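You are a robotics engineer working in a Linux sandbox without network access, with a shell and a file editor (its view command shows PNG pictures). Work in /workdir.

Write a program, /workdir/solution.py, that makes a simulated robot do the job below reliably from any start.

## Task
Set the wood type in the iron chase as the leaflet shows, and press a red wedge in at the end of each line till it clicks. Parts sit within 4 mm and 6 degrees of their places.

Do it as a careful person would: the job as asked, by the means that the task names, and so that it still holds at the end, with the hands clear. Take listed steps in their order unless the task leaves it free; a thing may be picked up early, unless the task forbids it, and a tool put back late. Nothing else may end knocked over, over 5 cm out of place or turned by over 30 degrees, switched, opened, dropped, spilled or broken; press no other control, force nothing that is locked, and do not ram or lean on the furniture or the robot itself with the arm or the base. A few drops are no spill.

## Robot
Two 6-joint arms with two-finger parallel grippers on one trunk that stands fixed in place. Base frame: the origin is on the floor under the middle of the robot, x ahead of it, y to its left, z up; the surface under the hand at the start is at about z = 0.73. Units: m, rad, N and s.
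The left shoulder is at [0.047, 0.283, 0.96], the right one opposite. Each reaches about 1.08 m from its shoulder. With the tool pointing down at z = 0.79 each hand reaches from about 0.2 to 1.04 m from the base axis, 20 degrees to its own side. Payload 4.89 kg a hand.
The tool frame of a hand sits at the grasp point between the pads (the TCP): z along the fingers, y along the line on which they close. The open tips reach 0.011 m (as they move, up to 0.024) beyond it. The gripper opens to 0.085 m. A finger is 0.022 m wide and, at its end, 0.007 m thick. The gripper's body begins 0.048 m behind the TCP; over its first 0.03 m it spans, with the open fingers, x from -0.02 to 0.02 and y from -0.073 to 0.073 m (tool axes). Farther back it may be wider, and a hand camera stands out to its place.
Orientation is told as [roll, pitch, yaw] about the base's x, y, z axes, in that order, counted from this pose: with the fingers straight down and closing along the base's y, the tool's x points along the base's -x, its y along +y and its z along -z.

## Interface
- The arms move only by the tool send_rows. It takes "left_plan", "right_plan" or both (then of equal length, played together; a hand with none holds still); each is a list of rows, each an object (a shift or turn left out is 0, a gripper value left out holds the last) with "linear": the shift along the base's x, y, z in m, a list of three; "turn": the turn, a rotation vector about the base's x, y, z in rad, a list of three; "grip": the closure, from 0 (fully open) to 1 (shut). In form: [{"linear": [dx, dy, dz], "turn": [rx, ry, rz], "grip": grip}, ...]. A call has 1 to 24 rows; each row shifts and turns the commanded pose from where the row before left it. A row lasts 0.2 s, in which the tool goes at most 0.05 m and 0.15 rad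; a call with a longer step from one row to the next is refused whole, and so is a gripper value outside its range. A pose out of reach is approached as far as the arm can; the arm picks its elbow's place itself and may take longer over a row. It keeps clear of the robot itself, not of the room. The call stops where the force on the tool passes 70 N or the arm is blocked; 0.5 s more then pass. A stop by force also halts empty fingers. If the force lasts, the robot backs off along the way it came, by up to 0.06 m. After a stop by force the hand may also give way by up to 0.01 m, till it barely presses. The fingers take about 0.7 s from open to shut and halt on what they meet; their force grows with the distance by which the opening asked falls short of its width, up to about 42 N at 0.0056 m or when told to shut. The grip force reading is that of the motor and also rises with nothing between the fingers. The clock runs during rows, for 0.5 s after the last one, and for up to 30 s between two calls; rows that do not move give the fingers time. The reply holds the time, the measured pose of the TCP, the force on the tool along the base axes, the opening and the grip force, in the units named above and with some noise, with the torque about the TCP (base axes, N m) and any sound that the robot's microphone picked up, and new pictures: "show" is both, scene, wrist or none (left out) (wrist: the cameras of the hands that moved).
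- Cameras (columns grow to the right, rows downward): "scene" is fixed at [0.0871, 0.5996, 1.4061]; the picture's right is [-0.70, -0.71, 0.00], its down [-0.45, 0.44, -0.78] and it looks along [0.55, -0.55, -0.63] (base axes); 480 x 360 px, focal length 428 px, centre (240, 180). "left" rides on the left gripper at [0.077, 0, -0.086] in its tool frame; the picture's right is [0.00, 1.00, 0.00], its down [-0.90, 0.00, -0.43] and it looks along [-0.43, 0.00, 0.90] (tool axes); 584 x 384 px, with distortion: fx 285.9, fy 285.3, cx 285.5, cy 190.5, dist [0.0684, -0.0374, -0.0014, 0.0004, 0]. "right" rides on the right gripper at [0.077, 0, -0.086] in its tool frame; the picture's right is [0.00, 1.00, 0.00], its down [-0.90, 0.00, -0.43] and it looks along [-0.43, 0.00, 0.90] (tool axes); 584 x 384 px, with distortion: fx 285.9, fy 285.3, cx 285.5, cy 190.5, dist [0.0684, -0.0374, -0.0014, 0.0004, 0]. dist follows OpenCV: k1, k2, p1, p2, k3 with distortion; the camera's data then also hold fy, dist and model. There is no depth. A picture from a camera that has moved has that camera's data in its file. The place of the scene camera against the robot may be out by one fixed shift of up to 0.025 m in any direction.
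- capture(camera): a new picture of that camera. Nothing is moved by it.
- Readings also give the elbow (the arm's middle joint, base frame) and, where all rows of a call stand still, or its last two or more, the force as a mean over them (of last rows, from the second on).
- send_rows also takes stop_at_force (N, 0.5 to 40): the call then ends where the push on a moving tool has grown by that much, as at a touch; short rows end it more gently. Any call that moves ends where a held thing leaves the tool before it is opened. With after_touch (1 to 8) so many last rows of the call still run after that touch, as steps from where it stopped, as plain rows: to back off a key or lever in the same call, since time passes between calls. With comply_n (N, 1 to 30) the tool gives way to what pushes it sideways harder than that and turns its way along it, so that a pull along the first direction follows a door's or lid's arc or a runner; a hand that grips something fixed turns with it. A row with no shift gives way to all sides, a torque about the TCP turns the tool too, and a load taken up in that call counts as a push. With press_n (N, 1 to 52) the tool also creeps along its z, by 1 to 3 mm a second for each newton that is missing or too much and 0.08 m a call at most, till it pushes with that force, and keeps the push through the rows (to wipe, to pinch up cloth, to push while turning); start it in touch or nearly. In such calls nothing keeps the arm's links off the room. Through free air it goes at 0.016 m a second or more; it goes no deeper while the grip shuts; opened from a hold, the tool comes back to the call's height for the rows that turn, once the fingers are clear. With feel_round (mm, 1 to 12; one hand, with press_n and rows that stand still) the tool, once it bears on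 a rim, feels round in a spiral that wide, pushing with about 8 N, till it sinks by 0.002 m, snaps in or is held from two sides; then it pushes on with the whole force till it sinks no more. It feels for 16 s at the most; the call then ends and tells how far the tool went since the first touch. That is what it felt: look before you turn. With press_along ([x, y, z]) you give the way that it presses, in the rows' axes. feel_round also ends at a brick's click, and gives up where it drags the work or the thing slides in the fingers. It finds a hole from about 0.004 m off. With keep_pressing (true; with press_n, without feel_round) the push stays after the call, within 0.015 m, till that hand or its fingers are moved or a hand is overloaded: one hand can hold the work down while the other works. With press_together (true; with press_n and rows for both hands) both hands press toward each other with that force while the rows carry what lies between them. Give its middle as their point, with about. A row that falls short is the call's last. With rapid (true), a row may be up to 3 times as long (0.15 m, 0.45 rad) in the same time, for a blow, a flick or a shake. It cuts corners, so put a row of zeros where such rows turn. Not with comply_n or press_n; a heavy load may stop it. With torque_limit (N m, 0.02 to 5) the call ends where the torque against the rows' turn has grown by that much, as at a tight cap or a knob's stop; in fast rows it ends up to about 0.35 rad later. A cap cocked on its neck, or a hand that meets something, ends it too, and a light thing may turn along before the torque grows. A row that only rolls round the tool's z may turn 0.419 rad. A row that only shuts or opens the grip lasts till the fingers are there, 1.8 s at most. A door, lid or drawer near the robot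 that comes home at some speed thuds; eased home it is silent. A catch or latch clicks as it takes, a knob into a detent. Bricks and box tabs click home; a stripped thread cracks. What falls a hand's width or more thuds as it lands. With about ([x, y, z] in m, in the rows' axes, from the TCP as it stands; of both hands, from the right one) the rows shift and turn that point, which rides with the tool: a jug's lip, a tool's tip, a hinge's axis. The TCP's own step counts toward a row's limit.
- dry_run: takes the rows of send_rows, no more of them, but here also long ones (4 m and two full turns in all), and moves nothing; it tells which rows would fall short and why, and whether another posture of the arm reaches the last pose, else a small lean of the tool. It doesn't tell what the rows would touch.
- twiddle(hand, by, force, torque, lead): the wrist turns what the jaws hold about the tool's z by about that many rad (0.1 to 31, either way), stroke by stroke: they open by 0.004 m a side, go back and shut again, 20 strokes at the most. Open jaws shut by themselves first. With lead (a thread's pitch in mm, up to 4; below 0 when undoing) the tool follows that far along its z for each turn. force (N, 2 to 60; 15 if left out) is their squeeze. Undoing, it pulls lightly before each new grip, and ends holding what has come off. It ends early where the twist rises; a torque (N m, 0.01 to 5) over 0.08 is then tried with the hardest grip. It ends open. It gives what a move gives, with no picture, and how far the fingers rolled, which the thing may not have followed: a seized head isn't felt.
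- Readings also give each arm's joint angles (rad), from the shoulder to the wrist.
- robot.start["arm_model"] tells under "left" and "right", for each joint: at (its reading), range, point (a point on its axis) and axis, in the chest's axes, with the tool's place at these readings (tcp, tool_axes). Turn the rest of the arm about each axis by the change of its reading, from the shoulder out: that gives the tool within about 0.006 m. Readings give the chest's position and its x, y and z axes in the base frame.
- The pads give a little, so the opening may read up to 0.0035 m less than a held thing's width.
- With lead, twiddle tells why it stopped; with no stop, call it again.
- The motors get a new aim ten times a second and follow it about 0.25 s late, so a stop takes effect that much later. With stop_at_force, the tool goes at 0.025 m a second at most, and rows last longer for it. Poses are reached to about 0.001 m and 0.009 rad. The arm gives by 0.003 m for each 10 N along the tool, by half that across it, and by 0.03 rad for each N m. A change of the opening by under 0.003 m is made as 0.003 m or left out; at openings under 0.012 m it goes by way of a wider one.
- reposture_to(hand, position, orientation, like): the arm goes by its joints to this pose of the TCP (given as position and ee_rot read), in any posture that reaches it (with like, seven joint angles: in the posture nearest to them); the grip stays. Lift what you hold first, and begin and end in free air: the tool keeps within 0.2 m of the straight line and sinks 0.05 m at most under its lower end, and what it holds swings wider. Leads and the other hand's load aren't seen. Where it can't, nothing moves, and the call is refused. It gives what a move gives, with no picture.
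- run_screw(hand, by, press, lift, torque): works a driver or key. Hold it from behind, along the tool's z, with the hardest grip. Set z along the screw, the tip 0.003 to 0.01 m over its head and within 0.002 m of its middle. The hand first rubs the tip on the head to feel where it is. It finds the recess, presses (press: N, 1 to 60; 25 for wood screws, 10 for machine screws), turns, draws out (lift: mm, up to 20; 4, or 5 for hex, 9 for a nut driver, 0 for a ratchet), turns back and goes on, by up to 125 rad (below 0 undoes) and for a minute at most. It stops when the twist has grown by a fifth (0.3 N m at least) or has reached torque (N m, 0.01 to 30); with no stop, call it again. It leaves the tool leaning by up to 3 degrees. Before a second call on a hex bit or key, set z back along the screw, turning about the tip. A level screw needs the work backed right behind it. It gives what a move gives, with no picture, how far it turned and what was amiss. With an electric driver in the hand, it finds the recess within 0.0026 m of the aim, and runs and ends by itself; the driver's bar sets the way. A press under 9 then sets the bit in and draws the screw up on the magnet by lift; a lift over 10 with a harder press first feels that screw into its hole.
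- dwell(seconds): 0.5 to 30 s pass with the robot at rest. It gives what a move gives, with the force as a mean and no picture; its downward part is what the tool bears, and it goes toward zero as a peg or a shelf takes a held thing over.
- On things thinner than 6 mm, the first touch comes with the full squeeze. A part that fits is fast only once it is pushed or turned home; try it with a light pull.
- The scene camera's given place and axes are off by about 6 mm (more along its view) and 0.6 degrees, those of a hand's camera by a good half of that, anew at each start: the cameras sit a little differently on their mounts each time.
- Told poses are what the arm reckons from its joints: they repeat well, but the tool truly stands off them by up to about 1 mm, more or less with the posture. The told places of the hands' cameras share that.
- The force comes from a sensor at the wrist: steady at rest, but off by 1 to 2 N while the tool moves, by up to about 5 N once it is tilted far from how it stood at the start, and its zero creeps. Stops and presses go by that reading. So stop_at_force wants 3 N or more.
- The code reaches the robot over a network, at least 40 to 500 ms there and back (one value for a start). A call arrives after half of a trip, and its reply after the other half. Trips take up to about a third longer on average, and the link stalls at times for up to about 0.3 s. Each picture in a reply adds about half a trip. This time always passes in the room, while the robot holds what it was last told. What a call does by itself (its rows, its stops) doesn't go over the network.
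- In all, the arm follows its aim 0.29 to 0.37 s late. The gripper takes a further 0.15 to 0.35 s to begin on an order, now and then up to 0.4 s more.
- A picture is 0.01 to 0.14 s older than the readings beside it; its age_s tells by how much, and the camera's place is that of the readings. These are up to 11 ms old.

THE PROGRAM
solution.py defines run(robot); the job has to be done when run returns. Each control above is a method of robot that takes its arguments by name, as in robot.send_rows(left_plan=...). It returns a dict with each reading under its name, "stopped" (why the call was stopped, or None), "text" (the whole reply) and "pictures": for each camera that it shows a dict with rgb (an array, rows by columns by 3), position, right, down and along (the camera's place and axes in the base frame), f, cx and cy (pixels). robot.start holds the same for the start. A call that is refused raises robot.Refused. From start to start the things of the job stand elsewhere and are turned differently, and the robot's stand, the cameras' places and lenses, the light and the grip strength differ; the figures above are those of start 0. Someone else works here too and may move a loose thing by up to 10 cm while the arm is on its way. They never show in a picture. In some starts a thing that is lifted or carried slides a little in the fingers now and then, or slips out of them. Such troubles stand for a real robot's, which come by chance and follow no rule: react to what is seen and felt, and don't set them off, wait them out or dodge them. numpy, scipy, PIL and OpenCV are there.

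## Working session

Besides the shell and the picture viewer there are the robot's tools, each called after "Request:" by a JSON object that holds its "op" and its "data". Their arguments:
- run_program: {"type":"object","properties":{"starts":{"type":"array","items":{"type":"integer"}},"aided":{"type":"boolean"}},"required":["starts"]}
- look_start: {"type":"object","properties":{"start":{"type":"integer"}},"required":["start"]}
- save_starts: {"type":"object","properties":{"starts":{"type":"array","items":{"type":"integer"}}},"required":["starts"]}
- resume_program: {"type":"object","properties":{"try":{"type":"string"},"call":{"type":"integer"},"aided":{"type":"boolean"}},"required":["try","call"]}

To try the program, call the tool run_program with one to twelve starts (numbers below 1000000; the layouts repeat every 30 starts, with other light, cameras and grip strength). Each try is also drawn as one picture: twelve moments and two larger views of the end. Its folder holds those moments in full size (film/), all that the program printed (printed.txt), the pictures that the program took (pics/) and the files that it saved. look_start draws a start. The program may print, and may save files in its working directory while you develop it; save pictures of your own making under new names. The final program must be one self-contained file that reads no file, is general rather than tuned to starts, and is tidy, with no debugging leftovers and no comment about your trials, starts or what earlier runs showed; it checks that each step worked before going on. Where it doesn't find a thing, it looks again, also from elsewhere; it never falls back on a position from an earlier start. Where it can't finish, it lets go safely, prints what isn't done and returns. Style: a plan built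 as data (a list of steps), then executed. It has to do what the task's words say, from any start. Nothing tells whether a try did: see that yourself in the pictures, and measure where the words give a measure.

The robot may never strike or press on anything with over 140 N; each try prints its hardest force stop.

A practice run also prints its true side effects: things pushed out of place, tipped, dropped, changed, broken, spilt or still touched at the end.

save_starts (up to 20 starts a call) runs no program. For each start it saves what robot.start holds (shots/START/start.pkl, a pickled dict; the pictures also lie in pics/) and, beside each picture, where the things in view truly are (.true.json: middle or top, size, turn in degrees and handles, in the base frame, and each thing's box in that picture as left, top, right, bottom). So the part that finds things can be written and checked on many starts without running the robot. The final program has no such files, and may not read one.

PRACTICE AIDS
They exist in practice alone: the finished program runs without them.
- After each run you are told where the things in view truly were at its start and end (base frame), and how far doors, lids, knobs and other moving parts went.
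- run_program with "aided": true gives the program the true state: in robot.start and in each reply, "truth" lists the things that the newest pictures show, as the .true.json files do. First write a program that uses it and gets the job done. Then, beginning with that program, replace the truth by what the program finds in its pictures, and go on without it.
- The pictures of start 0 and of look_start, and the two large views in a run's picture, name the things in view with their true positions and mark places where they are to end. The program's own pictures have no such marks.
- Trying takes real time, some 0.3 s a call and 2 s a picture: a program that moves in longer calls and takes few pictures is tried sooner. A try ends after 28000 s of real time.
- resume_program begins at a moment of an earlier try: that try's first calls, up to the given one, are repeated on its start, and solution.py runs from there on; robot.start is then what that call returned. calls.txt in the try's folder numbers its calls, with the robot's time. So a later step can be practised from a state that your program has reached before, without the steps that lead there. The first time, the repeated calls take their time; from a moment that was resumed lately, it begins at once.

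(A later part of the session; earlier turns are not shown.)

```bash
cd /workdir/dev; cat p/c_parts.py
```

```text
# ---------------------------------------------------------------------------------------------------- parts

GOOD_FIT, FAIR_FIT = 0.2, 0.36


def miss_distance(vertices, directions, eye, rays):
    """How far rays pass outside a convex body with edges along the given directions; negative inside."""
    worst = -np.inf
    for direction in directions:
        normal = unit(rays @ np.cross(direction, np.eye(3)).astype(np.float32))
        heights = (vertices - eye).astype(np.float32) @ np.swapaxes(normal, -1, -2)
        worst = np.maximum(worst, np.maximum(heights.min(-2), -heights.max(-2)))
    return worst


class Shape:
    """A letter block or the wedge, about its middle: x across, y along, z up."""
    GRAIN, MIDDLE = 0.2 * MM, 120

    def __init__(self, name):
        self.name, self.directions, self.glyph = name, np.eye(3), None
        self.symmetric = name in ("I", "N", "O", "S", WEDGE)
        if name == WEDGE:
            self.half = WEDGE_SIZE / 2
            (x, y, z), (cut_x, cut_z) = self.half, WEDGE_CHAMFER
            self.vertices = np.r_[corners((-x, -y, cut_z - z), (x, y, z)), corners((cut_x - x, -y, -z), (x - cut_x, y, 0))]
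            self.directions = np.r_[self.directions, unit(np.array([(cut_x, 0, cut_z), (-cut_x, 0, cut_z)]))]
        else:
            width, strokes = LETTERS[name]
            self.half = np.array([width * MM, LENGTH, TYPE_HEIGHT]) / 2
            self.vertices = corners(-self.half, self.half - RELIEF * Z)
            self.relief = np.array([self.half * (-1, -1, 1) - RELIEF * Z, self.half])
            lines = np.full((2 * self.MIDDLE + 1,) * 2, 255, np.uint8)
            strokes = [np.round(np.reshape(stroke, (-1, 2)) * MM / self.GRAIN + self.MIDDLE) for stroke in strokes]
            cv2.polylines(lines, [stroke.astype(np.int32) for stroke in strokes], False, 0)
            self.glyph = np.float32(cv2.distanceTransform(lines, cv2.DIST_L2, 0) * self.GRAIN - STROKE / 2)

    def paint(self, places, turns, eye, rays, blur):
        """Shares of wood, ink and red that the rays from an eye meet, with the shape at each of many poses."""
        def cover(distance):
            return np.clip(0.5 - distance / np.float32(blur), 0, 1)

        eye, rays = np.float32(np.einsum("hi,hij->hj", eye - places, turns)[:, None]), np.float32(rays @ turns)
        body = cover(miss_distance(self.vertices, self.directions, eye, rays))
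        if self.glyph is None:
            return np.stack([0 * body, 0 * body, body], -1)
        low, high = ((np.float32(side) - eye) / np.where(rays == 0, 1e-9, rays) for side in self.relief)
        enter, leave = np.minimum(low, high).max(-1), np.maximum(low, high).min(-1)
        nearest = miss_distance(corners(*self.relief), self.directions, eye, rays)
        spots = (eye[..., :2] + (enter + t * (leave - enter))[..., None] * rays[..., :2] for t in (0, 0.33, 0.67, 1))
        strokes = [sample(self.glyph, spot / self.GRAIN + self.MIDDLE, cv2.BORDER_REPLICATE) for spot in spots]
        ink = cover(np.maximum(nearest, np.min(strokes, 0))) * (1 - body * (eye[..., 2] < self.relief[0, 2]))
        return np.stack([body * (1 - ink), ink, 0 * body], -1)


SHAPES = {name: Shape(name) for name in [*LETTERS, WEDGE]}


class Part(Box):
    """A shape at a pose. Once rated: the picture area it covers and explains (gain), and its share of misfit."""

    def __init__(self, shape, pose):
        super().__init__(pose, shape.half, (0, 0, 1) if shape.name == WEDGE else (1, 1, 0))
        self.shape, self.name = shape, shape.name
        self.area, self.gain, self.misfit, self.crisp, self.inspected = 0.0, 0.0, np.inf, 0.0, False

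    @property
    def tilt(self):
        return np.arccos(np.clip(self.pose.R[2, 2], -1, 1))

    @property
    def upright(self):
        return self.tilt < 0.02

    @property
    def plain(self):
        """Whether it is an upright letter that was seen well."""
        return self.upright and self.misfit < GOOD_FIT and self.name != WEDGE

    @property
    def up(self):
        """The axis of the part that is nearest to vertical."""
        return max(np.r_[np.eye(3), -np.eye(3)], key=self.pose.R[2].dot)


class Patch:
    """One picture's colours round a point, on a square of rays, with what other things hide or explain."""
    PITCH, SIZE = 0.75 * MM, 54

    def __init__(self, view, centre, boxes, part=None):
        self.eye, self.centre = view.eye.p, centre
        distance, ahead = norm(centre - self.eye), unit(centre - self.eye)
        side = unit(np.cross(ahead, view.eye.R[:, 1]))
        self.axes, self.pixel = np.array([side, np.cross(ahead, side)]), distance / view.focal[0]
        steps = np.arange(-self.SIZE, self.SIZE + 1) * self.PITCH
        points = centre + grid(steps, steps)[..., ::-1] @ self.axes
        self.rays, uv = unit(points - self.eye), view.project(points)
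        self.seen, self.weight = sample(view.colours, uv), sample(view.free, uv)
        self.rgb, self.plain = sample(view.rgb, uv), np.ones_like(self.seen)
        depth = part.cut(self.eye, self.rays, 0)[0] if part else distance - 12 * MM
        foot = part.foot if part else centre[2] - 8 * MM
        nearest = np.full(self.weight.shape, np.inf)
        for box in boxes:
            if np.less(*box.cut(self.eye, ahead, 45 * MM)):
                enter, leave = box.cut(self.eye, self.rays, any(box.shows) * (0.4 * MM + self.pixel))
                hit = (enter < np.minimum(leave, nearest)) & (leave > 0)
                self.plain[hit], nearest[hit] = 1 - np.array(box.shows), enter[hit]
                if box.top > foot + 2.5 * MM:
                    self.weight[hit & (enter < depth - 2 * MM)] = 0
        self.free, self.weight = self.weight, self.weight * min(1.0, 0.2 / distance) ** 2
        core = self.weight * np.less(*part.cut(self.eye, self.rays, -2.5 * MM)) if part else self.weight * 0
        self.filled = (np.sum(core * self.seen.sum(-1)) + 1) / (core.sum() + 10)

    def project(self, points):
        rays, middle = points - self.eye, self.centre - self.eye
        return rays @ self.axes.T * (middle @ middle / (rays @ middle))[..., None] / self.PITCH + self.SIZE

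    @property
    def worth(self):
        return self.weight[30:-30, 30:-30].mean()

    def smoothed(self, stride):
        """Weights, colours and background, blurred to suit every stride-th ray, and the width of that blur."""
        weight = blurred(self.weight, 0.55 * stride)
        seen = blurred(self.seen * self.weight[..., None], 0.55 * stride) / (weight[..., None] + 1e-6)
        return weight, seen, self.plain, np.hypot(1.8 * stride * self.PITCH, 1.5 * self.pixel)

    def near(self, part, stride, margin):
        """The rays that pass near a part, with their weights, colours and background."""
        *images, blur = self.smoothed(stride)
        rays, weight, seen, plain = (image[::stride, ::stride] for image in (self.rays, *images))
        use = np.less(*part.cut(self.eye, rays, margin)) & (weight > 0.01)
        return self.eye, rays[use], weight[use] * (stride * self.PITCH / MM) ** 2, seen[use], plain[use], blur


def mismatch(shape, poses, pixels):
    """Weighted differences between the shape at each pose and the pictures, and the area that it covers."""
    places, turns = np.array([pose.p for pose in poses]), np.array([pose.R for pose in poses])
    errors, area = [np.zeros((len(poses), 0))], 0
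    for eye, rays, weight, seen, plain, blur in pixels:
        if len(rays):
            painted = shape.paint(places, turns, eye, rays, blur)
            cover = painted.sum(-1, keepdims=True)
            error = (painted - seen * (plain + cover * (1 - plain))) * np.sqrt(weight)[:, None]
            errors.append(error.reshape(len(poses), -1))
            area += cover[0, :, 0] @ weight
    return np.concatenate(errors, 1), area


def rate(part, patches, stride=2):
    pixels = [patch.near(part, stride, 2 * MM) for patch in patches]
    errors, part.area = mismatch(part.shape, [part.pose], pixels)
    cost = (errors ** 2).sum()
    part.gain = sum(((seen * plain) ** 2).sum(1) @ weight for _, _, weight, seen, plain, _ in pixels) - cost
    part.misfit = cost / part.area if part.area > 50 else np.inf
    return part


def unevenness(wedge, patches):
    """How much of the shading on a wedge its flat faces leave unexplained; least when the chamfers lie right."""
    cut_x, cut_z = WEDGE_CHAMFER
    normals = np.r_[np.eye(3), -np.eye(3), unit(np.array([(cut_z, 0, -cut_x), (-cut_z, 0, -cut_x)]))]
    reach = (wedge.shape.vertices @ normals.T).max(0)
    within = overall = 1e-9
    for patch in patches:
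        slope = patch.rays @ wedge.pose.R @ normals.T + 1e-9
        face = np.where(slope < 0, (reach - normals @ wedge.pose.local(patch.eye)) / slope, -np.inf).argmax(-1)
        use = np.less(*wedge.cut(patch.eye, patch.rays, 2 * MM)) & (patch.weight > 0)
        use &= cv2.erode(patch.seen[..., 2], np.ones((5, 5))) > 0.6
        face, light, weight = face[use], np.log(patch.rgb[use].sum(-1) + 10), patch.weight[use]
        if len(face):
            means = np.bincount(face, weight * light) / (np.bincount(face, weight) + 1e-9)
            within += (light - means[face]) ** 2 @ weight
            overall += (light - np.average(light, weights=weight)) ** 2 @ weight
    return within / overall


# How far a fit may shift a part along, and turn it about, three axes.
FREELY = np.array([20 * MM] * 3 + [0.5] * 3)
ON_THE_LEVEL = np.array([20 * MM, 20 * MM, 0, 0, 0, 0.5])


def fit_part(part, patches, spread, strides, axes=np.eye(3)):
    """The part, moved to where it best matches the patches, and rated."""
    def moved(pose, change):
        return pose.moved(axes @ change[:3], axes @ change[3:])

    free = spread > 0
    sizes = np.array([0.2 * MM] * 3 + [0.012] * 3)
    pose, change, prior = part.pose, np.zeros(6), 2 / spread[free] ** 2
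    for stride in strides:
        pixels = [patch.near(Part(part.shape, pose), stride, (1.5 + stride) * MM) for patch in patches]
        for _ in range(2):
            errors, _ = mismatch(part.shape, [pose] + [moved(pose, step) for step in np.diag(sizes)[free]], pixels)
            slope = (errors[1:] - errors[0]) / sizes[free, None]
            step = -np.linalg.solve(slope @ slope.T + np.diag(prior), slope @ errors[0] + prior * change[free])
            change[free] += 1.3 * step / max(1, np.abs(step / sizes[free]).max() / 12)
            pose = moved(part.pose, change)
    return rate(Part(part.shape, pose), patches, strides[-1])


def outline(part, eye):
    """Points along those edges of a block that face an eye, in the block's frame."""
    low, high = part.shape.vertices[[0, -1]]
    eye = part.pose.local(eye)
    return strew([(a, b) for a, b in itertools.combinations(part.shape.vertices, 2) if np.sum(a != b) == 1
                  and np.any((a == b) & np.where(a == low, eye < low, eye > high))], 2 * MM)


def fit_outline(part, patches, spread, reaches):
    """A letter block moved till its edges lie on edges of any colour, and rated, with the share of them that do."""
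    def moved(x):
        change = np.zeros(6)
        change[spread > 0] = x
        return part.pose.moved(change[:3], change[3:])

    def model(x):
        return [Edges(patch, moved(x)(points)) for patch, points in zip(patches, outlines)]

    outlines = [outline(part, patch.eye) for patch in patches]
    x, _ = fit_edges(model, np.zeros(np.sum(spread > 0)), spread[spread > 0] / 8, reaches)
    fit, hits, seen = rate(Part(part.shape, moved(x)), patches), 0, 10
    for edges in model(x):
        (found, _, weight), uv = edges.match(2), edges.view.project(edges.points[0])
        hits += weight @ ramp(norm(found - uv), 1.2, 0.6) / 0.3
        seen += cv2.erode(edges.view.free, np.ones((5, 5)))[tuple(np.clip(uv, 0, 2 * Patch.SIZE).astype(int).T[::-1])].sum()
    fit.crisp = hits / seen
    return fit


def turns_with(ups, count):
    """Turns that bring each of these directions of a part upright, at so many headings."""
    raised = turn([turn_between(up, Z) for up in ups])
    return np.concatenate([turn(2 * np.pi * k / count * Z) @ raised for k in range(count)])


def sphere(count):
    z, angle = 1 - 2 * (np.arange(count) + 0.5) / count, np.arange(count) * np.pi * (3 - np.sqrt(5))
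    return np.c_[np.sqrt(1 - z * z) * np.cos(angle), np.sqrt(1 - z * z) * np.sin(angle), z]


UPRIGHT = turns_with([Z], 30)
ANY_WAY = turns_with(np.r_[np.eye(3), -np.eye(3), sphere(60)], 18)


def guesses(shapes, turns, patches, count):
    """The parts, among all these shapes and turns near the patches' centre, that explain most."""
    centre, stride = patches[0].centre, 3
    shifts = grid(*[np.arange(-12, 13, 3) * MM] * 3).reshape(-1, 3)
    spots = grid(*[np.arange(-36, 37, stride)] * 2).reshape(-1, 2)
    spots = spots[norm(spots) < 37] + Patch.SIZE
    gains = np.zeros((len(shapes), len(turns), len(shifts)), np.float32)
    for patch in patches:
        weight, seen, plain, blur = patch.smoothed(stride)
        favour = weight[..., None] * (((seen * plain) ** 2 - seen ** 2).sum(-1, keepdims=True) - 0.85 + 2 * seen)
        favour = sample(np.float32(favour), spots + (shifts @ patch.axes.T / Patch.PITCH)[:, None])
        rays = patch.rays[spots[:, 1], spots[:, 0]]
        for (gain, shape), first in itertools.product(zip(gains, shapes), range(0, len(turns), 100)):
            some = turns[first:first + 100]
            painted = shape.paint(centre[None].repeat(len(some), 0), some, patch.eye, rays, blur)
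            gain[first:first + 100] += painted.reshape(len(some), -1) @ favour.reshape(len(shifts), -1).T
    found = []
    for index in np.argsort(-gains.max(2), axis=None)[:40 * count]:
        kind, k = divmod(index, len(turns))
        twins = [turns[k], turns[k] @ HALF_TURN.R][:1 + shapes[kind].symmetric]
        if not any(other.shape is shapes[kind] and np.sum(other.pose.R * R) > 2.8 for other in found for R in twins):
            found.append(Part(shapes[kind], Pose(centre + shifts[gains[kind, k].argmax()], turns[k])))
            if len(found) == count:
                break
    return found


class Traces:
    """Where on a grid of points the pictures show wood or red that no known thing explains."""

    def __init__(self, views, points, boxes):
        self.points, flat = points, points.reshape(-1, 3)
        self.total, rows = np.zeros(len(flat)), []
        for view in views:
            uv, distance = view.project(flat), norm(flat - view.eye.p)
            weight = sample(view.free, uv) * np.minimum(1, 0.25 / distance) ** 2
            colour = np.minimum(sample(view.colours.sum(-1), uv), 1) * weight
            index = np.flatnonzero(colour > 0.1 * weight)
            self.total += weight
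            rows.append((index, weight[index], colour[index], np.tile(view.eye.p, (len(index), 1))))
        self.index, self.weight, self.colour, self.eyes = map(np.concatenate, zip(*rows))
        self.rays, self.unexplained = unit(flat[self.index] - self.eyes), np.ones(len(self.index), bool)
        self.open = np.ones(points.shape[:-1], bool)
        for box in boxes:
            self.explain(box)

    def explain(self, box):
        if any(box.shows):
            left = np.flatnonzero(self.unexplained)
            enter, leave = box.cut(self.eyes[left], self.rays[left], 2 * MM)
            self.unexplained[left[(enter < leave) & (leave > 0)]] = False

    def dismiss(self, point):
        self.open &= norm((self.points - point)[..., :2]) > 14 * MM

    def strongest(self):
        """The point with the clearest trace of a part, or None."""
        def smooth(values):
            return blurred(values.reshape(self.open.shape), 1.8)

        colour = smooth(np.bincount(self.index, self.colour * self.unexplained, self.total.size))
        hidden = smooth(np.bincount(self.index, self.weight * ~self.unexplained, self.total.size))
        heat = self.open * colour / (np.maximum(smooth(self.total) - hidden, 0.7 * smooth(self.total)) + 0.15)
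        return self.points[np.unravel_index(heat.argmax(), heat.shape)] if heat.max() > 0.45 else None
```

```bash
cd /workdir/dev; cat p/d_bench.py
```

```text
# ---------------------------------------------------------------------------------------------------- the bench

CLUTTER = (0.25, 0.5, 0.25)


class Bench:
    """Where the board, the chase and the parts are believed to be."""

    def __init__(self):
        self.board = self.chase = None
        self.loose, self.seated, self.strays = [], {}, []

    def find_board(self, views, about, leeway, sweep, pitch):
        board, score = find_rectangle(views, lambda view: 1.5 * view.mat - 0.5, MAT, about, leeway,
                                      np.linspace(-sweep, sweep, 31), pitch)
        if score > 0.2:
            self.board = board
        return score > 0.2

    def find_chase(self, views):
        def iron(view):
            return 1 - 2 * np.minimum(view.mat + view.colours[..., 0] + view.colours[..., 2], 1)

        middle = self.board.moved(CHASE[2] * Z)
        chase, _ = find_rectangle(views, iron, CHASE, middle, 0.15, np.linspace(-0.4, 0.4, 41), 2 * MM)
        self.move_chase(chase.at_height(self.board.p[2]))

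    def move_chase(self, chase):
        for part in self.seated.values():
            part.pose = chase @ self.chase.inverse() @ part.pose
        self.chase = chase

    def chase_edges(self, view):
        """The chase's outline and its pockets' rims, in its own frame, as far as no part hides them."""
        found = []
        for edges in (chase_outline(self.chase.local(view.eye.p)), POCKET_RIMS):
            rays = self.chase(edges[0]) - view.eye.p
            hidden = [np.less(*part.cut(view.eye.p, rays, 3 * MM)) for part in self.parts]
            found.append(edges[:, ~np.any(hidden + [np.zeros(len(rays), bool)], 0)])
        return found

    def calibrate(self, views):
        """Adjusts both cameras' mounts, the board and the chase together; tells whether the pictures agree."""
        cameras = list({id(view.camera): view.camera for view in views}.values())
        pads, irons = zip(*[([view.tool(edges) for edges in pad_edges(view.gap)], self.chase_edges(view))
                            for view in views])

        def model(x):
            board, chase = level_pose(x[1], x[2], x[0], x[3]), level_pose(x[4], x[5], x[0], x[6])
            mounts, edges = dict(zip(map(id, cameras), x[7:].reshape(-1, 6))), []
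            for view, (long, ends), (outline, rims) in zip(views, pads, irons):
                view.remount(mounts[id(view.camera)])
                edges += [Edges(view, long, BLUE, True, on_hand=True), Edges(view, ends, BLUE, False, on_hand=True),
                          Edges(view, board(MAT_EDGES), GREEN, True), Edges(view, chase(outline), NOT_MAT, True),
                          Edges(view, chase(rims), GREY, False)]
            return edges

        start = np.r_[self.board.p[2], self.board.p[:2], self.board.yaw, self.chase.p[:2], self.chase.yaw,
                      np.ravel([camera.mount for camera in cameras])]
        x, share = fit_edges(model, start, np.r_[3 * MM, [0.05] * 6, [0.01] * (len(start) - 7)], (8, 5, 3, 2, 2))
        self.board = level_pose(x[1], x[2], x[0], x[3])
        self.move_chase(level_pose(x[4], x[5], x[0], x[6]))
        for camera, mount in zip(cameras, x[7:].reshape(-1, 6)):
            camera.mount = mount
        for view in views:
            view.develop()
        return share > 0.7

    def track_chase(self, view):
        """Corrects the chase's pose from one close picture; tells whether it was still about there."""
        def model(x):
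            chase = level_pose(x[0], x[1], self.chase.p[2], x[2])
            return [Edges(view, chase(outline), NOT_MAT, True), Edges(view, chase(rims), GREY, False)]

        outline, rims = self.chase_edges(view)
        x, share = fit_edges(model, np.r_[self.chase.p[:2], self.chase.yaw], np.array([MM, MM, 0.006]),
                             (6, 4, 3, 2))
        if share > 0.5:
            self.move_chase(level_pose(x[0], x[1], self.chase.p[2], x[2]))
        return share > 0.5

    @property
    def parts(self):
        return self.loose + list(self.seated.values())

    def missing(self):
        return STOCK - Counter(part.name for part in self.parts)

    def doubtful(self):
        """The loose parts that need a close look: all but plainly upright letters, and any beyond the stock."""
        count, found = Counter(part.name for part in self.seated.values()), []
        for part in sorted(self.loose, key=lambda part: (not part.upright, part.misfit)):
            count[part.name] += 1
            if not part.inspected and (not part.plain or count[part.name] > STOCK[part.name]):
                found.append(part)
        return found

    def fixtures(self):
        """The board and its frame, the table, what stands behind and beside the board, and the chase."""
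        (x, y), (cx, cy, cz) = MAT / 2, CHASE * (0.5, 0.5, 1)
        ox, oy, table = x + FRAME, y + FRAME, -BOARD_HEIGHT
        boxes = [box_in(self.board, (-x, -y, table), (x, y, 0)),
                 box_in(self.board, (-1, -1, table - 0.1), (1, 1, table)),
                 box_in(self.board, (ox + ROOM_BEHIND, -1, table), (1, 1, 0.04), CLUTTER),
                 box_in(self.board @ Pose(np.array([ox + ROOM_BEHIND, 0, table]), turn(0.26 * Y)),
                        (0, -1, 0), (0.5, 1, 0.32), CLUTTER),
                 box_in(self.chase, (-cx, -cy, 0), (cx, cy, cz - POCKET_DEPTH), (0, 1, 0))]
        for side in (1, -1):
            boxes += [box_in(self.board, (-ox, side * y, table), (ox, side * oy, 0), (1, 1, 0)),
                      box_in(self.board, (side * x, -y, table), (side * ox, y, 0), (1, 1, 0)),
                      box_in(self.board, (-0.2, side * (oy + ROOM_BESIDE), table), (1, side, 0.13), CLUTTER)]
        walls = [cx, *[(1 - line) * POCKET_PITCH + side * POCKET_WIDTH / 2 for line in range(3) for side in (1, -1)], -cx]
        boxes += [box_in(self.chase, (a, -cy, 0), (b, cy, cz), (b == -cx, 1, 0)) for a, b in zip(walls[::2], walls[1::2])]
        return boxes + [box_in(self.chase, (a, side * length / 2, 0), (b, side * cy, cz), (0, 1, 0))
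                        for a, b, length in zip(walls[1::2], walls[2::2], POCKET_LENGTHS) for side in (1, -1)]

    def boxes(self, but=None):
        return self.fixtures() + [part for part in self.parts if part is not but]

    def patches(self, views, centre, part=None, count=4):
        """The best few patches round a point or a part; those in which glare washes the part out count less."""
        probes = centre + 12 * MM * np.r_[np.eye(3), -np.eye(3)]
        views = sorted((view for view in views if view.sees(probes) > 0.3), key=lambda view: norm(view.eye.p - centre))
        boxes = self.boxes(but=part)
        patches = [Patch(view, centre, boxes, part) for view in views[:count + 2]]
        for patch in patches:
            patch.weight *= min(1, 1.1 * patch.filled / max(other.filled for other in patches)) ** 4
        return sorted((patch for patch in patches if patch.worth > 0.02), key=lambda patch: -patch.worth)[:count]

    def levelled(self, part):
        """The part with a face flat on the table, the board or the chase, if it is nearly so; else None."""
        spin = turn_between(part.pose.R @ part.up, Z)
        flat = Part(part.shape, part.pose.moved(0, spin))
        over = [box.top for box in self.fixtures() if box.distance(flat.pose.at_height(box.top).p) < 2 * MM]
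        drop = min((top - flat.foot for top in over), key=abs)
        return Part(part.shape, flat.pose.moved(drop * Z)) if norm(spin) < 0.6 and abs(drop) < 6 * MM else None

    def refine(self, part, patches):
        """The best fit near a guess. One that rests flat is preferred, and a wedge is tried on all four sides."""
        fits = []
        for roll in np.arange(4 if part.name == WEDGE else 1) * np.pi / 2:
            free = fit_part(Part(part.shape, part.pose @ Pose(np.zeros(3), turn(roll * Y))), patches, FREELY, (3, 2, 2))
            free.gain -= 0.03 * free.area
            flat = self.levelled(free)
            fits += [free, fit_part(flat, patches, ON_THE_LEVEL, (2, 2))] if flat else [free]
        for fit in fits if part.name == WEDGE else []:
            fit.gain -= 0.08 * fit.area * unevenness(fit, patches)
        return max(fits, key=lambda fit: fit.gain)

    def identify(self, views, point, turns, shapes):
        """The part that best explains the pictures round a point, or None if none does."""
        patches = self.patches(views, point)
        if not patches:
            return None
        found = guesses(shapes, turns, patches[:3], 5 if turns is UPRIGHT else 16)
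        first = max((fit_part(part, patches, FREELY, (3,)) for part in found[:2]), key=lambda part: part.gain)
        patches = self.patches(views, first.pose.p, first, 5)
        found = sorted((fit_part(part, patches, FREELY, (3,)) for part in found), key=lambda part: -part.gain)
        found = found[:2 if found[0].name == WEDGE else (len(found) + 1) // 2]
        best = max((self.refine(part, patches) for part in found), key=lambda part: part.gain)
        return best if best.gain > 0.1 * best.area and best.misfit < 2 * FAIR_FIT else None

    def replace(self, old, new):
        self.loose = [part for part in self.loose if part is not old] + [new] * (new is not None)

    def inspect(self, cases):
        """Settles what lies at each (part or None, point, close views); hidden letters are told by elimination."""
        unread = []
        for part, point, views in cases:
            self.replace(part, None)
            if part and part.name == WEDGE:
                found = self.identify(views, point, ANY_WAY, [part.shape])
            else:
                found = self.identify(views, point, UPRIGHT, list(SHAPES.values()))
            if found and (found.plain or part and found.name == part.name == WEDGE):
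                found.inspected = True
            else:
                found = found or part
                unread.append((found, point, views))
            self.replace(None, found)
        vague = [part for part, _, _ in unread]
        names = list((STOCK - Counter(part.name for part in self.parts if part not in vague)).elements())
        readings = []
        for part, point, views in unread:
            self.replace(part, None)
            fits = {name: self.identify(views, point, ANY_WAY, [SHAPES[name]]) for name in set(names)}
            readings.append([fits[name] for name in names])
            self.replace(None, part)
        self.loose = [part for part in self.loose if part not in vague]
        gains = np.reshape([fit.gain if fit else 0 for row in readings for fit in row], (len(unread), len(names)))
        for found in filter(None, [readings[i][k] for i, k in zip(*linear_sum_assignment(gains, maximize=True))]):
            if all(norm(found.pose.p - other.pose.p) > 13 * MM for other in self.parts):
                found.inspected = True
                self.replace(None, found)

    def traces(self, views, near=None, radius=np.inf):
        """Unexplained traces of parts on and round the board, or only near a point."""
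        x, y = MAT / 2 + FRAME
        steps = [np.arange(-x - 0.15, x + ROOM_BEHIND, 3 * MM), np.arange(-y - ROOM_BESIDE, y + ROOM_BESIDE, 3 * MM)]
        if near is not None:
            steps = [step[np.abs(step - middle) < radius] for step, middle in zip(steps, self.board.local(near))]
        traces = Traces(views, self.board(grid(*steps, np.array([-1, 11, 23]) * MM)), self.boxes())
        for point in self.strays:
            traces.dismiss(point)
        return traces

    def take_stock(self, views):
        """Strikes off the loose parts that the pictures no longer show, and adds those that they newly do."""
        for part in list(self.loose):
            rated = rate(Part(part.shape, part.pose), self.patches(views, part.pose.p, part))
            if rated.area > 300 and rated.misfit > max(FAIR_FIT, 1.5 * part.misfit):
                self.replace(part, None)
        traces, known = self.traces(views), list(self.loose)
        for _ in range(40):
            point = traces.strongest()
            if point is None:
                break
            part = self.identify(views, point, UPRIGHT, list(SHAPES.values()))
            traces.dismiss(point)
            if part:
                self.loose.append(part)
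                traces.explain(part)
            else:
                self.strays.append(point)
        for part in [part for part in self.loose if part not in known]:
            self.replace(part, self.refine(part, self.patches(views, part.pose.p, part)))
```

```bash
cd /workdir/dev; cat p/e_arm.py p/f_planner.py
```

```text
# ---------------------------------------------------------------------------------------------------- the arms

class Mishap(Exception):
    """Something did not go as expected; the point, if any, is where to look before trying again."""

    def __init__(self, what, point=None):
        super().__init__(what)
        self.point = point


def hand_turn(yaw, lean=(0, 0, 0)):
    return turn(lean) @ turn(yaw * Z) @ DOWN


def yaw_and_lean(R):
    lean = turn_between(-Z, R[:, 2])
    return turn_of(turn(-lean) @ R @ DOWN)[2], lean


def way_between(start, goal, step):
    """Tool poses from start to goal, a row apart. The wrist never turns through the back."""
    (yaw0, lean0), (yaw1, lean1) = yaw_and_lean(start.R), yaw_and_lean(goal.R)
    count = int(max(norm(goal.p - start.p) / step, (abs(yaw1 - yaw0) + norm(lean1 - lean0)) / 0.14)) + 1
    return [Pose(start.p + t * (goal.p - start.p), hand_turn(yaw0 + t * (yaw1 - yaw0), lean0 + t * (lean1 - lean0)))
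            for t in np.linspace(0, 1, count + 1)]


def hand_boxes(shut, opened):
    """Middles and half sizes of boxes, in the tool frame, round all that the hand fills between two openings."""
    tip, inner, outer = tip_length(shut) / MM, shut / MM / 2, opened / MM / 2
    spans = [((-11, side * inner, tip - back), (11, side * (outer + thickness), tip - front))
             for thickness, front, back in ((7.5, 0, 6), (11, 5, 10), (14, 9, 40)) for side in (1, -1)]
    spans += [((-18, -outer - 35, -45), (18, outer + 35, tip - 35)),
              ((-22, -outer / 2 - 60, -92), (22, outer / 2 + 60, -40)),
              ((-42, -42, -315), (42, 42, -88)),
              ((-58, -22, -120), (-28, 22, -77)),
              ((58, -25, -125), (103, 25, -78))]
    low, high = np.moveaxis(np.array(spans) * MM, 1, 0)
    return np.array([(low + high) / 2, np.abs(high - low) / 2])


def clearances(obstacles, tools, bodies):
    """For each tool pose, with its boxes, the least distance to the obstacles, up to 10 mm."""
    bodies = np.array(bodies)
    turns = np.array([tool.R for tool in tools])
    centres = np.array([tool.p for tool in tools])[:, None] + bodies[:, 0] @ turns.swapaxes(1, 2)
    least, radii = np.full(len(tools), 10 * MM), norm(bodies[:, 1])
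    for obstacle in obstacles:
        i, k = np.nonzero((obstacle.distance(centres) - radii < least[:, None]) & (least > -3 * MM)[:, None])
        np.minimum.at(least, i, obstacle.separation(centres[i, k], turns[i], bodies[i, 1, k]))
    return least


class Arm:
    """One arm: its readings, its reach and its moves."""

    def __init__(self, robot, side):
        self.robot, self.side, self.camera, self.heard = robot, side, Camera(), ""
        self.read(robot.start)
        self.lens = self.tool.inverse() @ self.view().eye
        self.base = np.add(robot.start["arm_model"][side]["point"][0], robot.start["chest position"])
        self.sign = np.sign(self.base[1])
        self.home, self.rest = self.tool, Pose(np.array([0.45, 0.45 * self.sign, 1.02]), DOWN)

    def read(self, reply):
        def reading(name):
            return np.array(reply[f"{self.side}_{name}"], float)

        self.reply, self.gap, self.force = reply, float(reading("finger_gap")), reading("wrist_force")
        self.tool = Pose(reading("position"), Rotation.from_euler("xyz", reading("ee_rot")).as_matrix() @ DOWN)
        self.heard += str(reply.get("heard") or "")

    def view(self):
        return View(self.reply["pictures"][self.side], self.camera, self.tool, self.gap)

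    def reaches(self, *poses):
        """Whether the arm gets to the poses without stretching out, winding its wrist up or lowering it to the bench."""
        for pose in poses:
            hand = pose.p - HAND_LENGTH * pose.R[:, 2]
            out, offset = (hand - self.base)[:2], ARM_OFFSET * self.sign
            pan = np.arctan2(out[1], out[0]) + np.arcsin(np.clip(offset / norm(out), -1, 1))
            across = np.array([-np.sin(pan), np.cos(pan), 0])
            ahead = unit(np.cross(pose.R[:, 2], across))
            wrist = hand - WRIST_LENGTH * ahead
            roll = np.arctan2(pose.R[:, 1] @ ahead, -pose.R[:, 0] @ ahead)
            if not (0.25 < norm(wrist - self.base + offset * across) < ARM_LENGTH - 0.015 and abs(roll) < 2.8
                    and wrist[2] > BOARD_TOP + 0.13 and abs(yaw_and_lean(pose.R)[0]) < 2.6):
                return False
        return True

    def raised(self, pose, rise):
        """A pose so much higher, and nearer to the shoulder if the reach asks for that."""
        inward = unit((self.base - pose.p) * (1, 1, 0))
        poses = [pose.moved(rise * (Z + share * inward)) for share in (0, 0.15, 0.3, 0.5)]
        return next(filter(self.reaches, poses), poses[0])

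    def viewpoint(self, point, distance, yaw, lean):
        """The tool pose that puts a point in the middle of the picture, leaning outward by so much."""
        R = hand_turn(yaw, lean * np.cross(unit((point - self.base) * (1, 1, 0)), Z))
        return Pose(point - R @ (self.lens.p + distance * self.lens.R[:, 2]), R)

    def send(self, rows, look=False, **options):
        """Plays rows, with a picture at their end if asked; tells whether they ran without a stop."""
        for first in range(0, len(rows), 24):
            if look and first + 24 >= len(rows):
                options["show"] = "wrist"
            self.read(self.robot.send_rows(**{f"{self.side}_plan": rows[first:first + 24]}, **options))
            if self.reply["stopped"]:
                return False
        return True

    def move(self, *goals, step=0.045, gap=None, look=False, **options):
        """Goes straight from goal to goal, beginning where the tool was last measured."""
        ways = [way_between(a, b, step) for a, b in zip((self.tool,) + goals, goals)]
        rows = [{"linear": (b.p - a.p).tolist(), "turn": turn_of(b.R @ a.R.T).tolist()}
                for way in ways for a, b in zip(way, way[1:])]
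        rows += [{"linear": [0, 0, 0]} for _ in range(3 * look)]
        if gap is not None:
            rows[0]["grip"] = self.closure(gap)
        return self.send(rows, look, **options)

    def set_gap(self, gap):
        return self.send([{"grip": self.closure(gap)}])

    @staticmethod
    def closure(gap):
        return float(np.clip(1 - gap / FULL_GAP, 0, 1))


# ---------------------------------------------------------------------------------------------------- planning

APPROACH, LIFT, MAX_LEAN = 45 * MM, 35 * MM, np.radians(58)
TIPS_ABOVE_FOOT = POCKET_DEPTH + 1.5 * MM


@dataclass(frozen=True)
class Place:
    """A place in the chase: the line, and the count from its right end. The last of a line is its wedge's."""
    line: int
    index: int

    @property
    def name(self):
        return [*WORDS[self.line], WEDGE][self.index]

    def __str__(self):
        return f"the {self.name} of {WORDS[self.line]}"

    def pose(self, chase):
        """Where the part stands when all before it are pushed together."""
        half = SHAPES[self.name].half
        before = sum(2 * SHAPES[name].half[0] for name in WORDS[self.line][:self.index])
        y = before + half[0] - POCKET_LENGTHS[self.line] / 2 + (MM if self.name == WEDGE else 0)
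        return chase @ level_pose((1 - self.line) * POCKET_PITCH, y, CHASE[2] - POCKET_DEPTH + half[2], -np.pi / 2)

    def holds(self, part, chase):
        """Whether a part stands in this place, the right way round."""
        off = self.pose(chase).inverse() @ part.pose
        turned = min(norm(turn_of(R)) for R in [off.R, off.R @ HALF_TURN.R][:1 + part.shape.symmetric])
        return norm(off.p) < 3.5 * MM and turned < 0.08


@dataclass(eq=False)
class Grasp:
    """A way to hold a part: the tool's pose in the part's frame, the width held and the opening to come with."""
    hold: Pose
    width: float
    opening: float
    merit: float

    def __post_init__(self):
        self.boxes = hand_boxes(self.width, self.opening)


def grasps(shape, axis, angle, offsets, depths):
    """Grasps that close along an axis of a shape and come in at an angle to its top, with the camera on either side.

    The finger tips end at each depth past the shape's middle, shifted sideways by each offset."""
    closing, width = np.eye(3)[axis], 2 * shape.half[axis]
    ahead = turn(angle * closing) @ -Z
    aside = np.cross(closing, ahead) * (-1 if axis else 1)
    low, high = shape.vertices.min(0), shape.vertices.max(0)
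    face = grid(*[np.arange(a + MM / 2, b, MM) if k != axis else [0.0] for k, (a, b) in enumerate(zip(low, high))])
    for offset, depth in itertools.product(offsets, depths):
        touch = np.sum((np.abs(face @ aside - offset) < FINGER_WIDTH / 2) & (face @ ahead < depth - 2 * MM))
        for side, play in itertools.product((1, -1), (10 * MM, 5.5 * MM)) if touch >= 45 else ():
            R = np.array([np.cross(side * closing, ahead), side * closing, ahead]).T
            hold = Pose(offset * aside + (depth - tip_length(width)) * ahead, R)
            yield Grasp(hold, width, width + play, min(touch, 160) / 250 - abs(offset) / 0.04 + play / 0.03)


def setting_grasps(shape):
    """Grasps for setting a part: the fingers stay above the chase and clear of the letter before it.

    Those that lean along the line are for places at the end of an arm's reach."""
    for angle, shift in itertools.product((0, -0.15, 0.15, -0.28), np.arange(0, 8, 2.5) * MM):
        x = min(0, shape.half[0] - FINGER_WIDTH / 2 - 1.5 * MM - max(angle, 0) * shape.half[2]) - shift
        z = TIPS_ABOVE_FOOT - shape.half[2] + abs(angle) * FINGER_WIDTH / 2
        offset, _, rise = turn(-angle * Y) @ (x, 0, z)
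        for grasp in grasps(shape, 1, angle, [offset], [-rise]):
            grasp.merit -= 4 * abs(angle)
            yield grasp


def moving_grasps(shape, pose, ups):
    """Grasps by which a part at this pose can be taken up and then stood with one of these axes up."""
    found = []
    for axis, quarter, degrees in itertools.product((1, 0), range(4), (0, 12, 24, 35, 45, 55, 66, 78)):
        angle = np.radians(90 * quarter + degrees)
        back = turn(angle * np.eye(3)[axis]) @ Z
        if min(pose.R[2] @ back, np.max(ups @ back)) > np.cos(MAX_LEAN):
            found += grasps(shape, axis, angle, np.arange(-9, 10, 3) * MM, np.arange(-4, 6, 2) * MM)
    return found


@dataclass
class Move:
    """An arm takes a part, seen at this pose, and sets it in the chase or, if given, at a stop on the mat."""
    arm: Arm
    part: Part
    pose: Pose
    grasp: Grasp
    merit: float
    stop: Pose = None


class Planner:
    """Finds how a part gets to its place: at once, or by stops at which it is turned or changes hands."""

    def __init__(self, bench, arms):
        self.bench, self.arms, self.failed = bench, arms, []

    def ranked(self, part, options, least):
        """Those (pose, grasp, merit) with that much room for the hand, with room and lean counted in, best first."""
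        if not options:
            return []
        tools = [pose @ grasp.hold for pose, grasp, _ in options]
        room = clearances(self.bench.boxes(but=part), tools, [grasp.boxes for _, grasp, _ in options])
        return sorted(((pose, grasp, merit + min(clear, 4 * MM) / 0.003 - 0.8 * (1 + tool.R[2, 2]))
                       for (pose, grasp, merit), tool, clear in zip(options, tools, room) if clear >= least),
                      key=lambda option: -option[2])

    def can_work(self, arm, tool):
        if any(arm is who and norm(tool.p - bad.p) < 8 * MM and np.sum(tool.R * bad.R) > 2.98 for who, bad in self.failed):
            return False
        return arm.reaches(tool, tool.moved(-APPROACH * tool.R[:, 2]), tool.moved(LIFT * Z))

    def direct(self, part, pose, setters, least):
        """The best move from a pose straight into the chase, given the arms that can set it by each grasp, or None."""
        twins = [pose, pose @ HALF_TURN][:1 + part.shape.symmetric] if pose.R[2, 2] > np.cos(MAX_LEAN) else []
        options = [(twin, grasp, grasp.merit) for twin in twins for grasp, arms in setters.items() if arms]
        moves = (Move(arm, part, twin, grasp, merit - abs(yaw_and_lean((twin @ grasp.hold).R)[0]) / 20
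                      - norm(pose.p - arm.base) / 2)
                 for twin, grasp, merit in self.ranked(part, options, least) for arm in setters[grasp]
                 if self.can_work(arm, twin @ grasp.hold))
        return max(itertools.islice(moves, 12), key=lambda move: move.merit, default=None)

    def free_spots(self, part, arms):
        """Points on the mat or just before the board, well apart, that have room and that one of the arms reaches."""
        x, y = MAT / 2 - 22 * MM
        across = np.linspace(-y, y, 64)
        points = self.bench.board(np.r_[grid(np.linspace(-x, x, 22), across, [0.0]).reshape(-1, 3),
                                        grid([-x - 80 * MM], across, [-BOARD_HEIGHT]).reshape(-1, 3)])
        room = np.min([box.distance(points + 6 * MM * Z) for box in self.bench.boxes(but=part)
                       if box.top > self.bench.board.p[2] + MM], 0)
        merit = np.where(room > 30 * MM, np.minimum(room, 0.055) / 0.1 - norm(points - part.pose.p), -np.inf)
        spots = []
        while len(spots) < 10 and merit.max() > -np.inf:
            spot = points[merit.argmax()]
            if any(arm.reaches(Pose(spot + 0.08 * Z, DOWN)) for arm in arms):
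                spots.append((spot, merit.max()))
            merit[norm(points - spot) < 45 * MM] = -np.inf
        return spots

    def stops(self, part, held, ups, spots, least):
        """Ways to stand a part, held by one of the grasps, with one of these axes up, best first."""
        options = []
        for (grasp, merit), up in itertools.product(held, ups):
            if -grasp.hold.R[:, 2] @ up > np.cos(MAX_LEAN):
                height = np.abs(up) @ part.half
                options += [(Pose(spot + height * Z, R), grasp, merit + near - 20 * height)
                            for R in turns_with([up], 12) for spot, near in spots]
        return self.ranked(part, options, least)

    def by_stop(self, part, pose, ups, spots, least, goes_on):
        """The best move to a stop with one of these axes up from which the part can go on, or None."""
        options = [(pose, grasp, grasp.merit) for grasp in moving_grasps(part.shape, pose, ups)]
        ground, takers, held = [box_in(Pose(np.zeros(3)), (-1, -1, -1), (1, 1, 0))], {}, []
        for _, grasp, merit in self.ranked(part, options, least):
            if len(held) < 8 and all(np.sum(grasp.hold.R * other.hold.R) < 2.999 for other in takers):
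                up = ups[np.argmin(ups @ grasp.hold.R[:, 2])]
                stood = Pose(np.abs(up) @ part.half * Z, turn(turn_between(up, Z))) @ grasp.hold
                if clearances(ground, [stood], [grasp.boxes])[0] > 2 * MM:
                    takers[grasp] = [arm for arm in self.arms if self.can_work(arm, pose @ grasp.hold)]
                    held += [(grasp, merit)] if takers[grasp] else []
        tried = set()
        for stop, grasp, merit in self.stops(part, held, ups, spots, MM):
            arms = [arm for arm in takers[grasp] if self.can_work(arm, stop @ grasp.hold)]
            key = np.round(np.r_[stop.p, stop.R.ravel()], 3).tobytes()
            if arms and key not in tried:
                tried.add(key)
                if goes_on(stop):
                    return Move(min(arms, key=lambda arm: norm(pose.p - arm.base)), part, pose, grasp, merit, stop)
            if len(tried) > 20:
                break
        return None

    def best(self, parts, place):
        """The first move of the shortest way to bring one of these parts to the place, or None."""
        home = place.pose(self.bench.chase)
        setters = {grasp: [arm for arm in self.arms if self.can_work(arm, home @ grasp.hold)]
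                   for grasp in setting_grasps(SHAPES[place.name])}

        def at_once(part, pose, least):
            return self.direct(part, pose, setters, least)

        def by_one_stop(part, pose, least):
            return self.by_stop(part, pose, Z[None], self.free_spots(part, set().union(*setters.values())), least,
                                lambda stop: at_once(part, stop, 2 * MM))

        def by_two_stops(part, pose, least):
            return self.by_stop(part, pose, np.array([X, -X, Y, -Y]), self.free_spots(part, self.arms), least,
                                lambda stop: by_one_stop(part, stop, 1.5 * MM))

        for way, least in [(at_once, 1.3), (by_one_stop, 1.3), (by_two_stops, 1.3), (at_once, 0), (by_one_stop, 0),
                           (by_two_stops, 0), (at_once, -2.5), (by_one_stop, -2.5)]:
            moves = [move for move in (way(part, part.pose, least * MM) for part in parts) if move]
            if moves:
                return max(moves, key=lambda move: move.merit)
        return None
```

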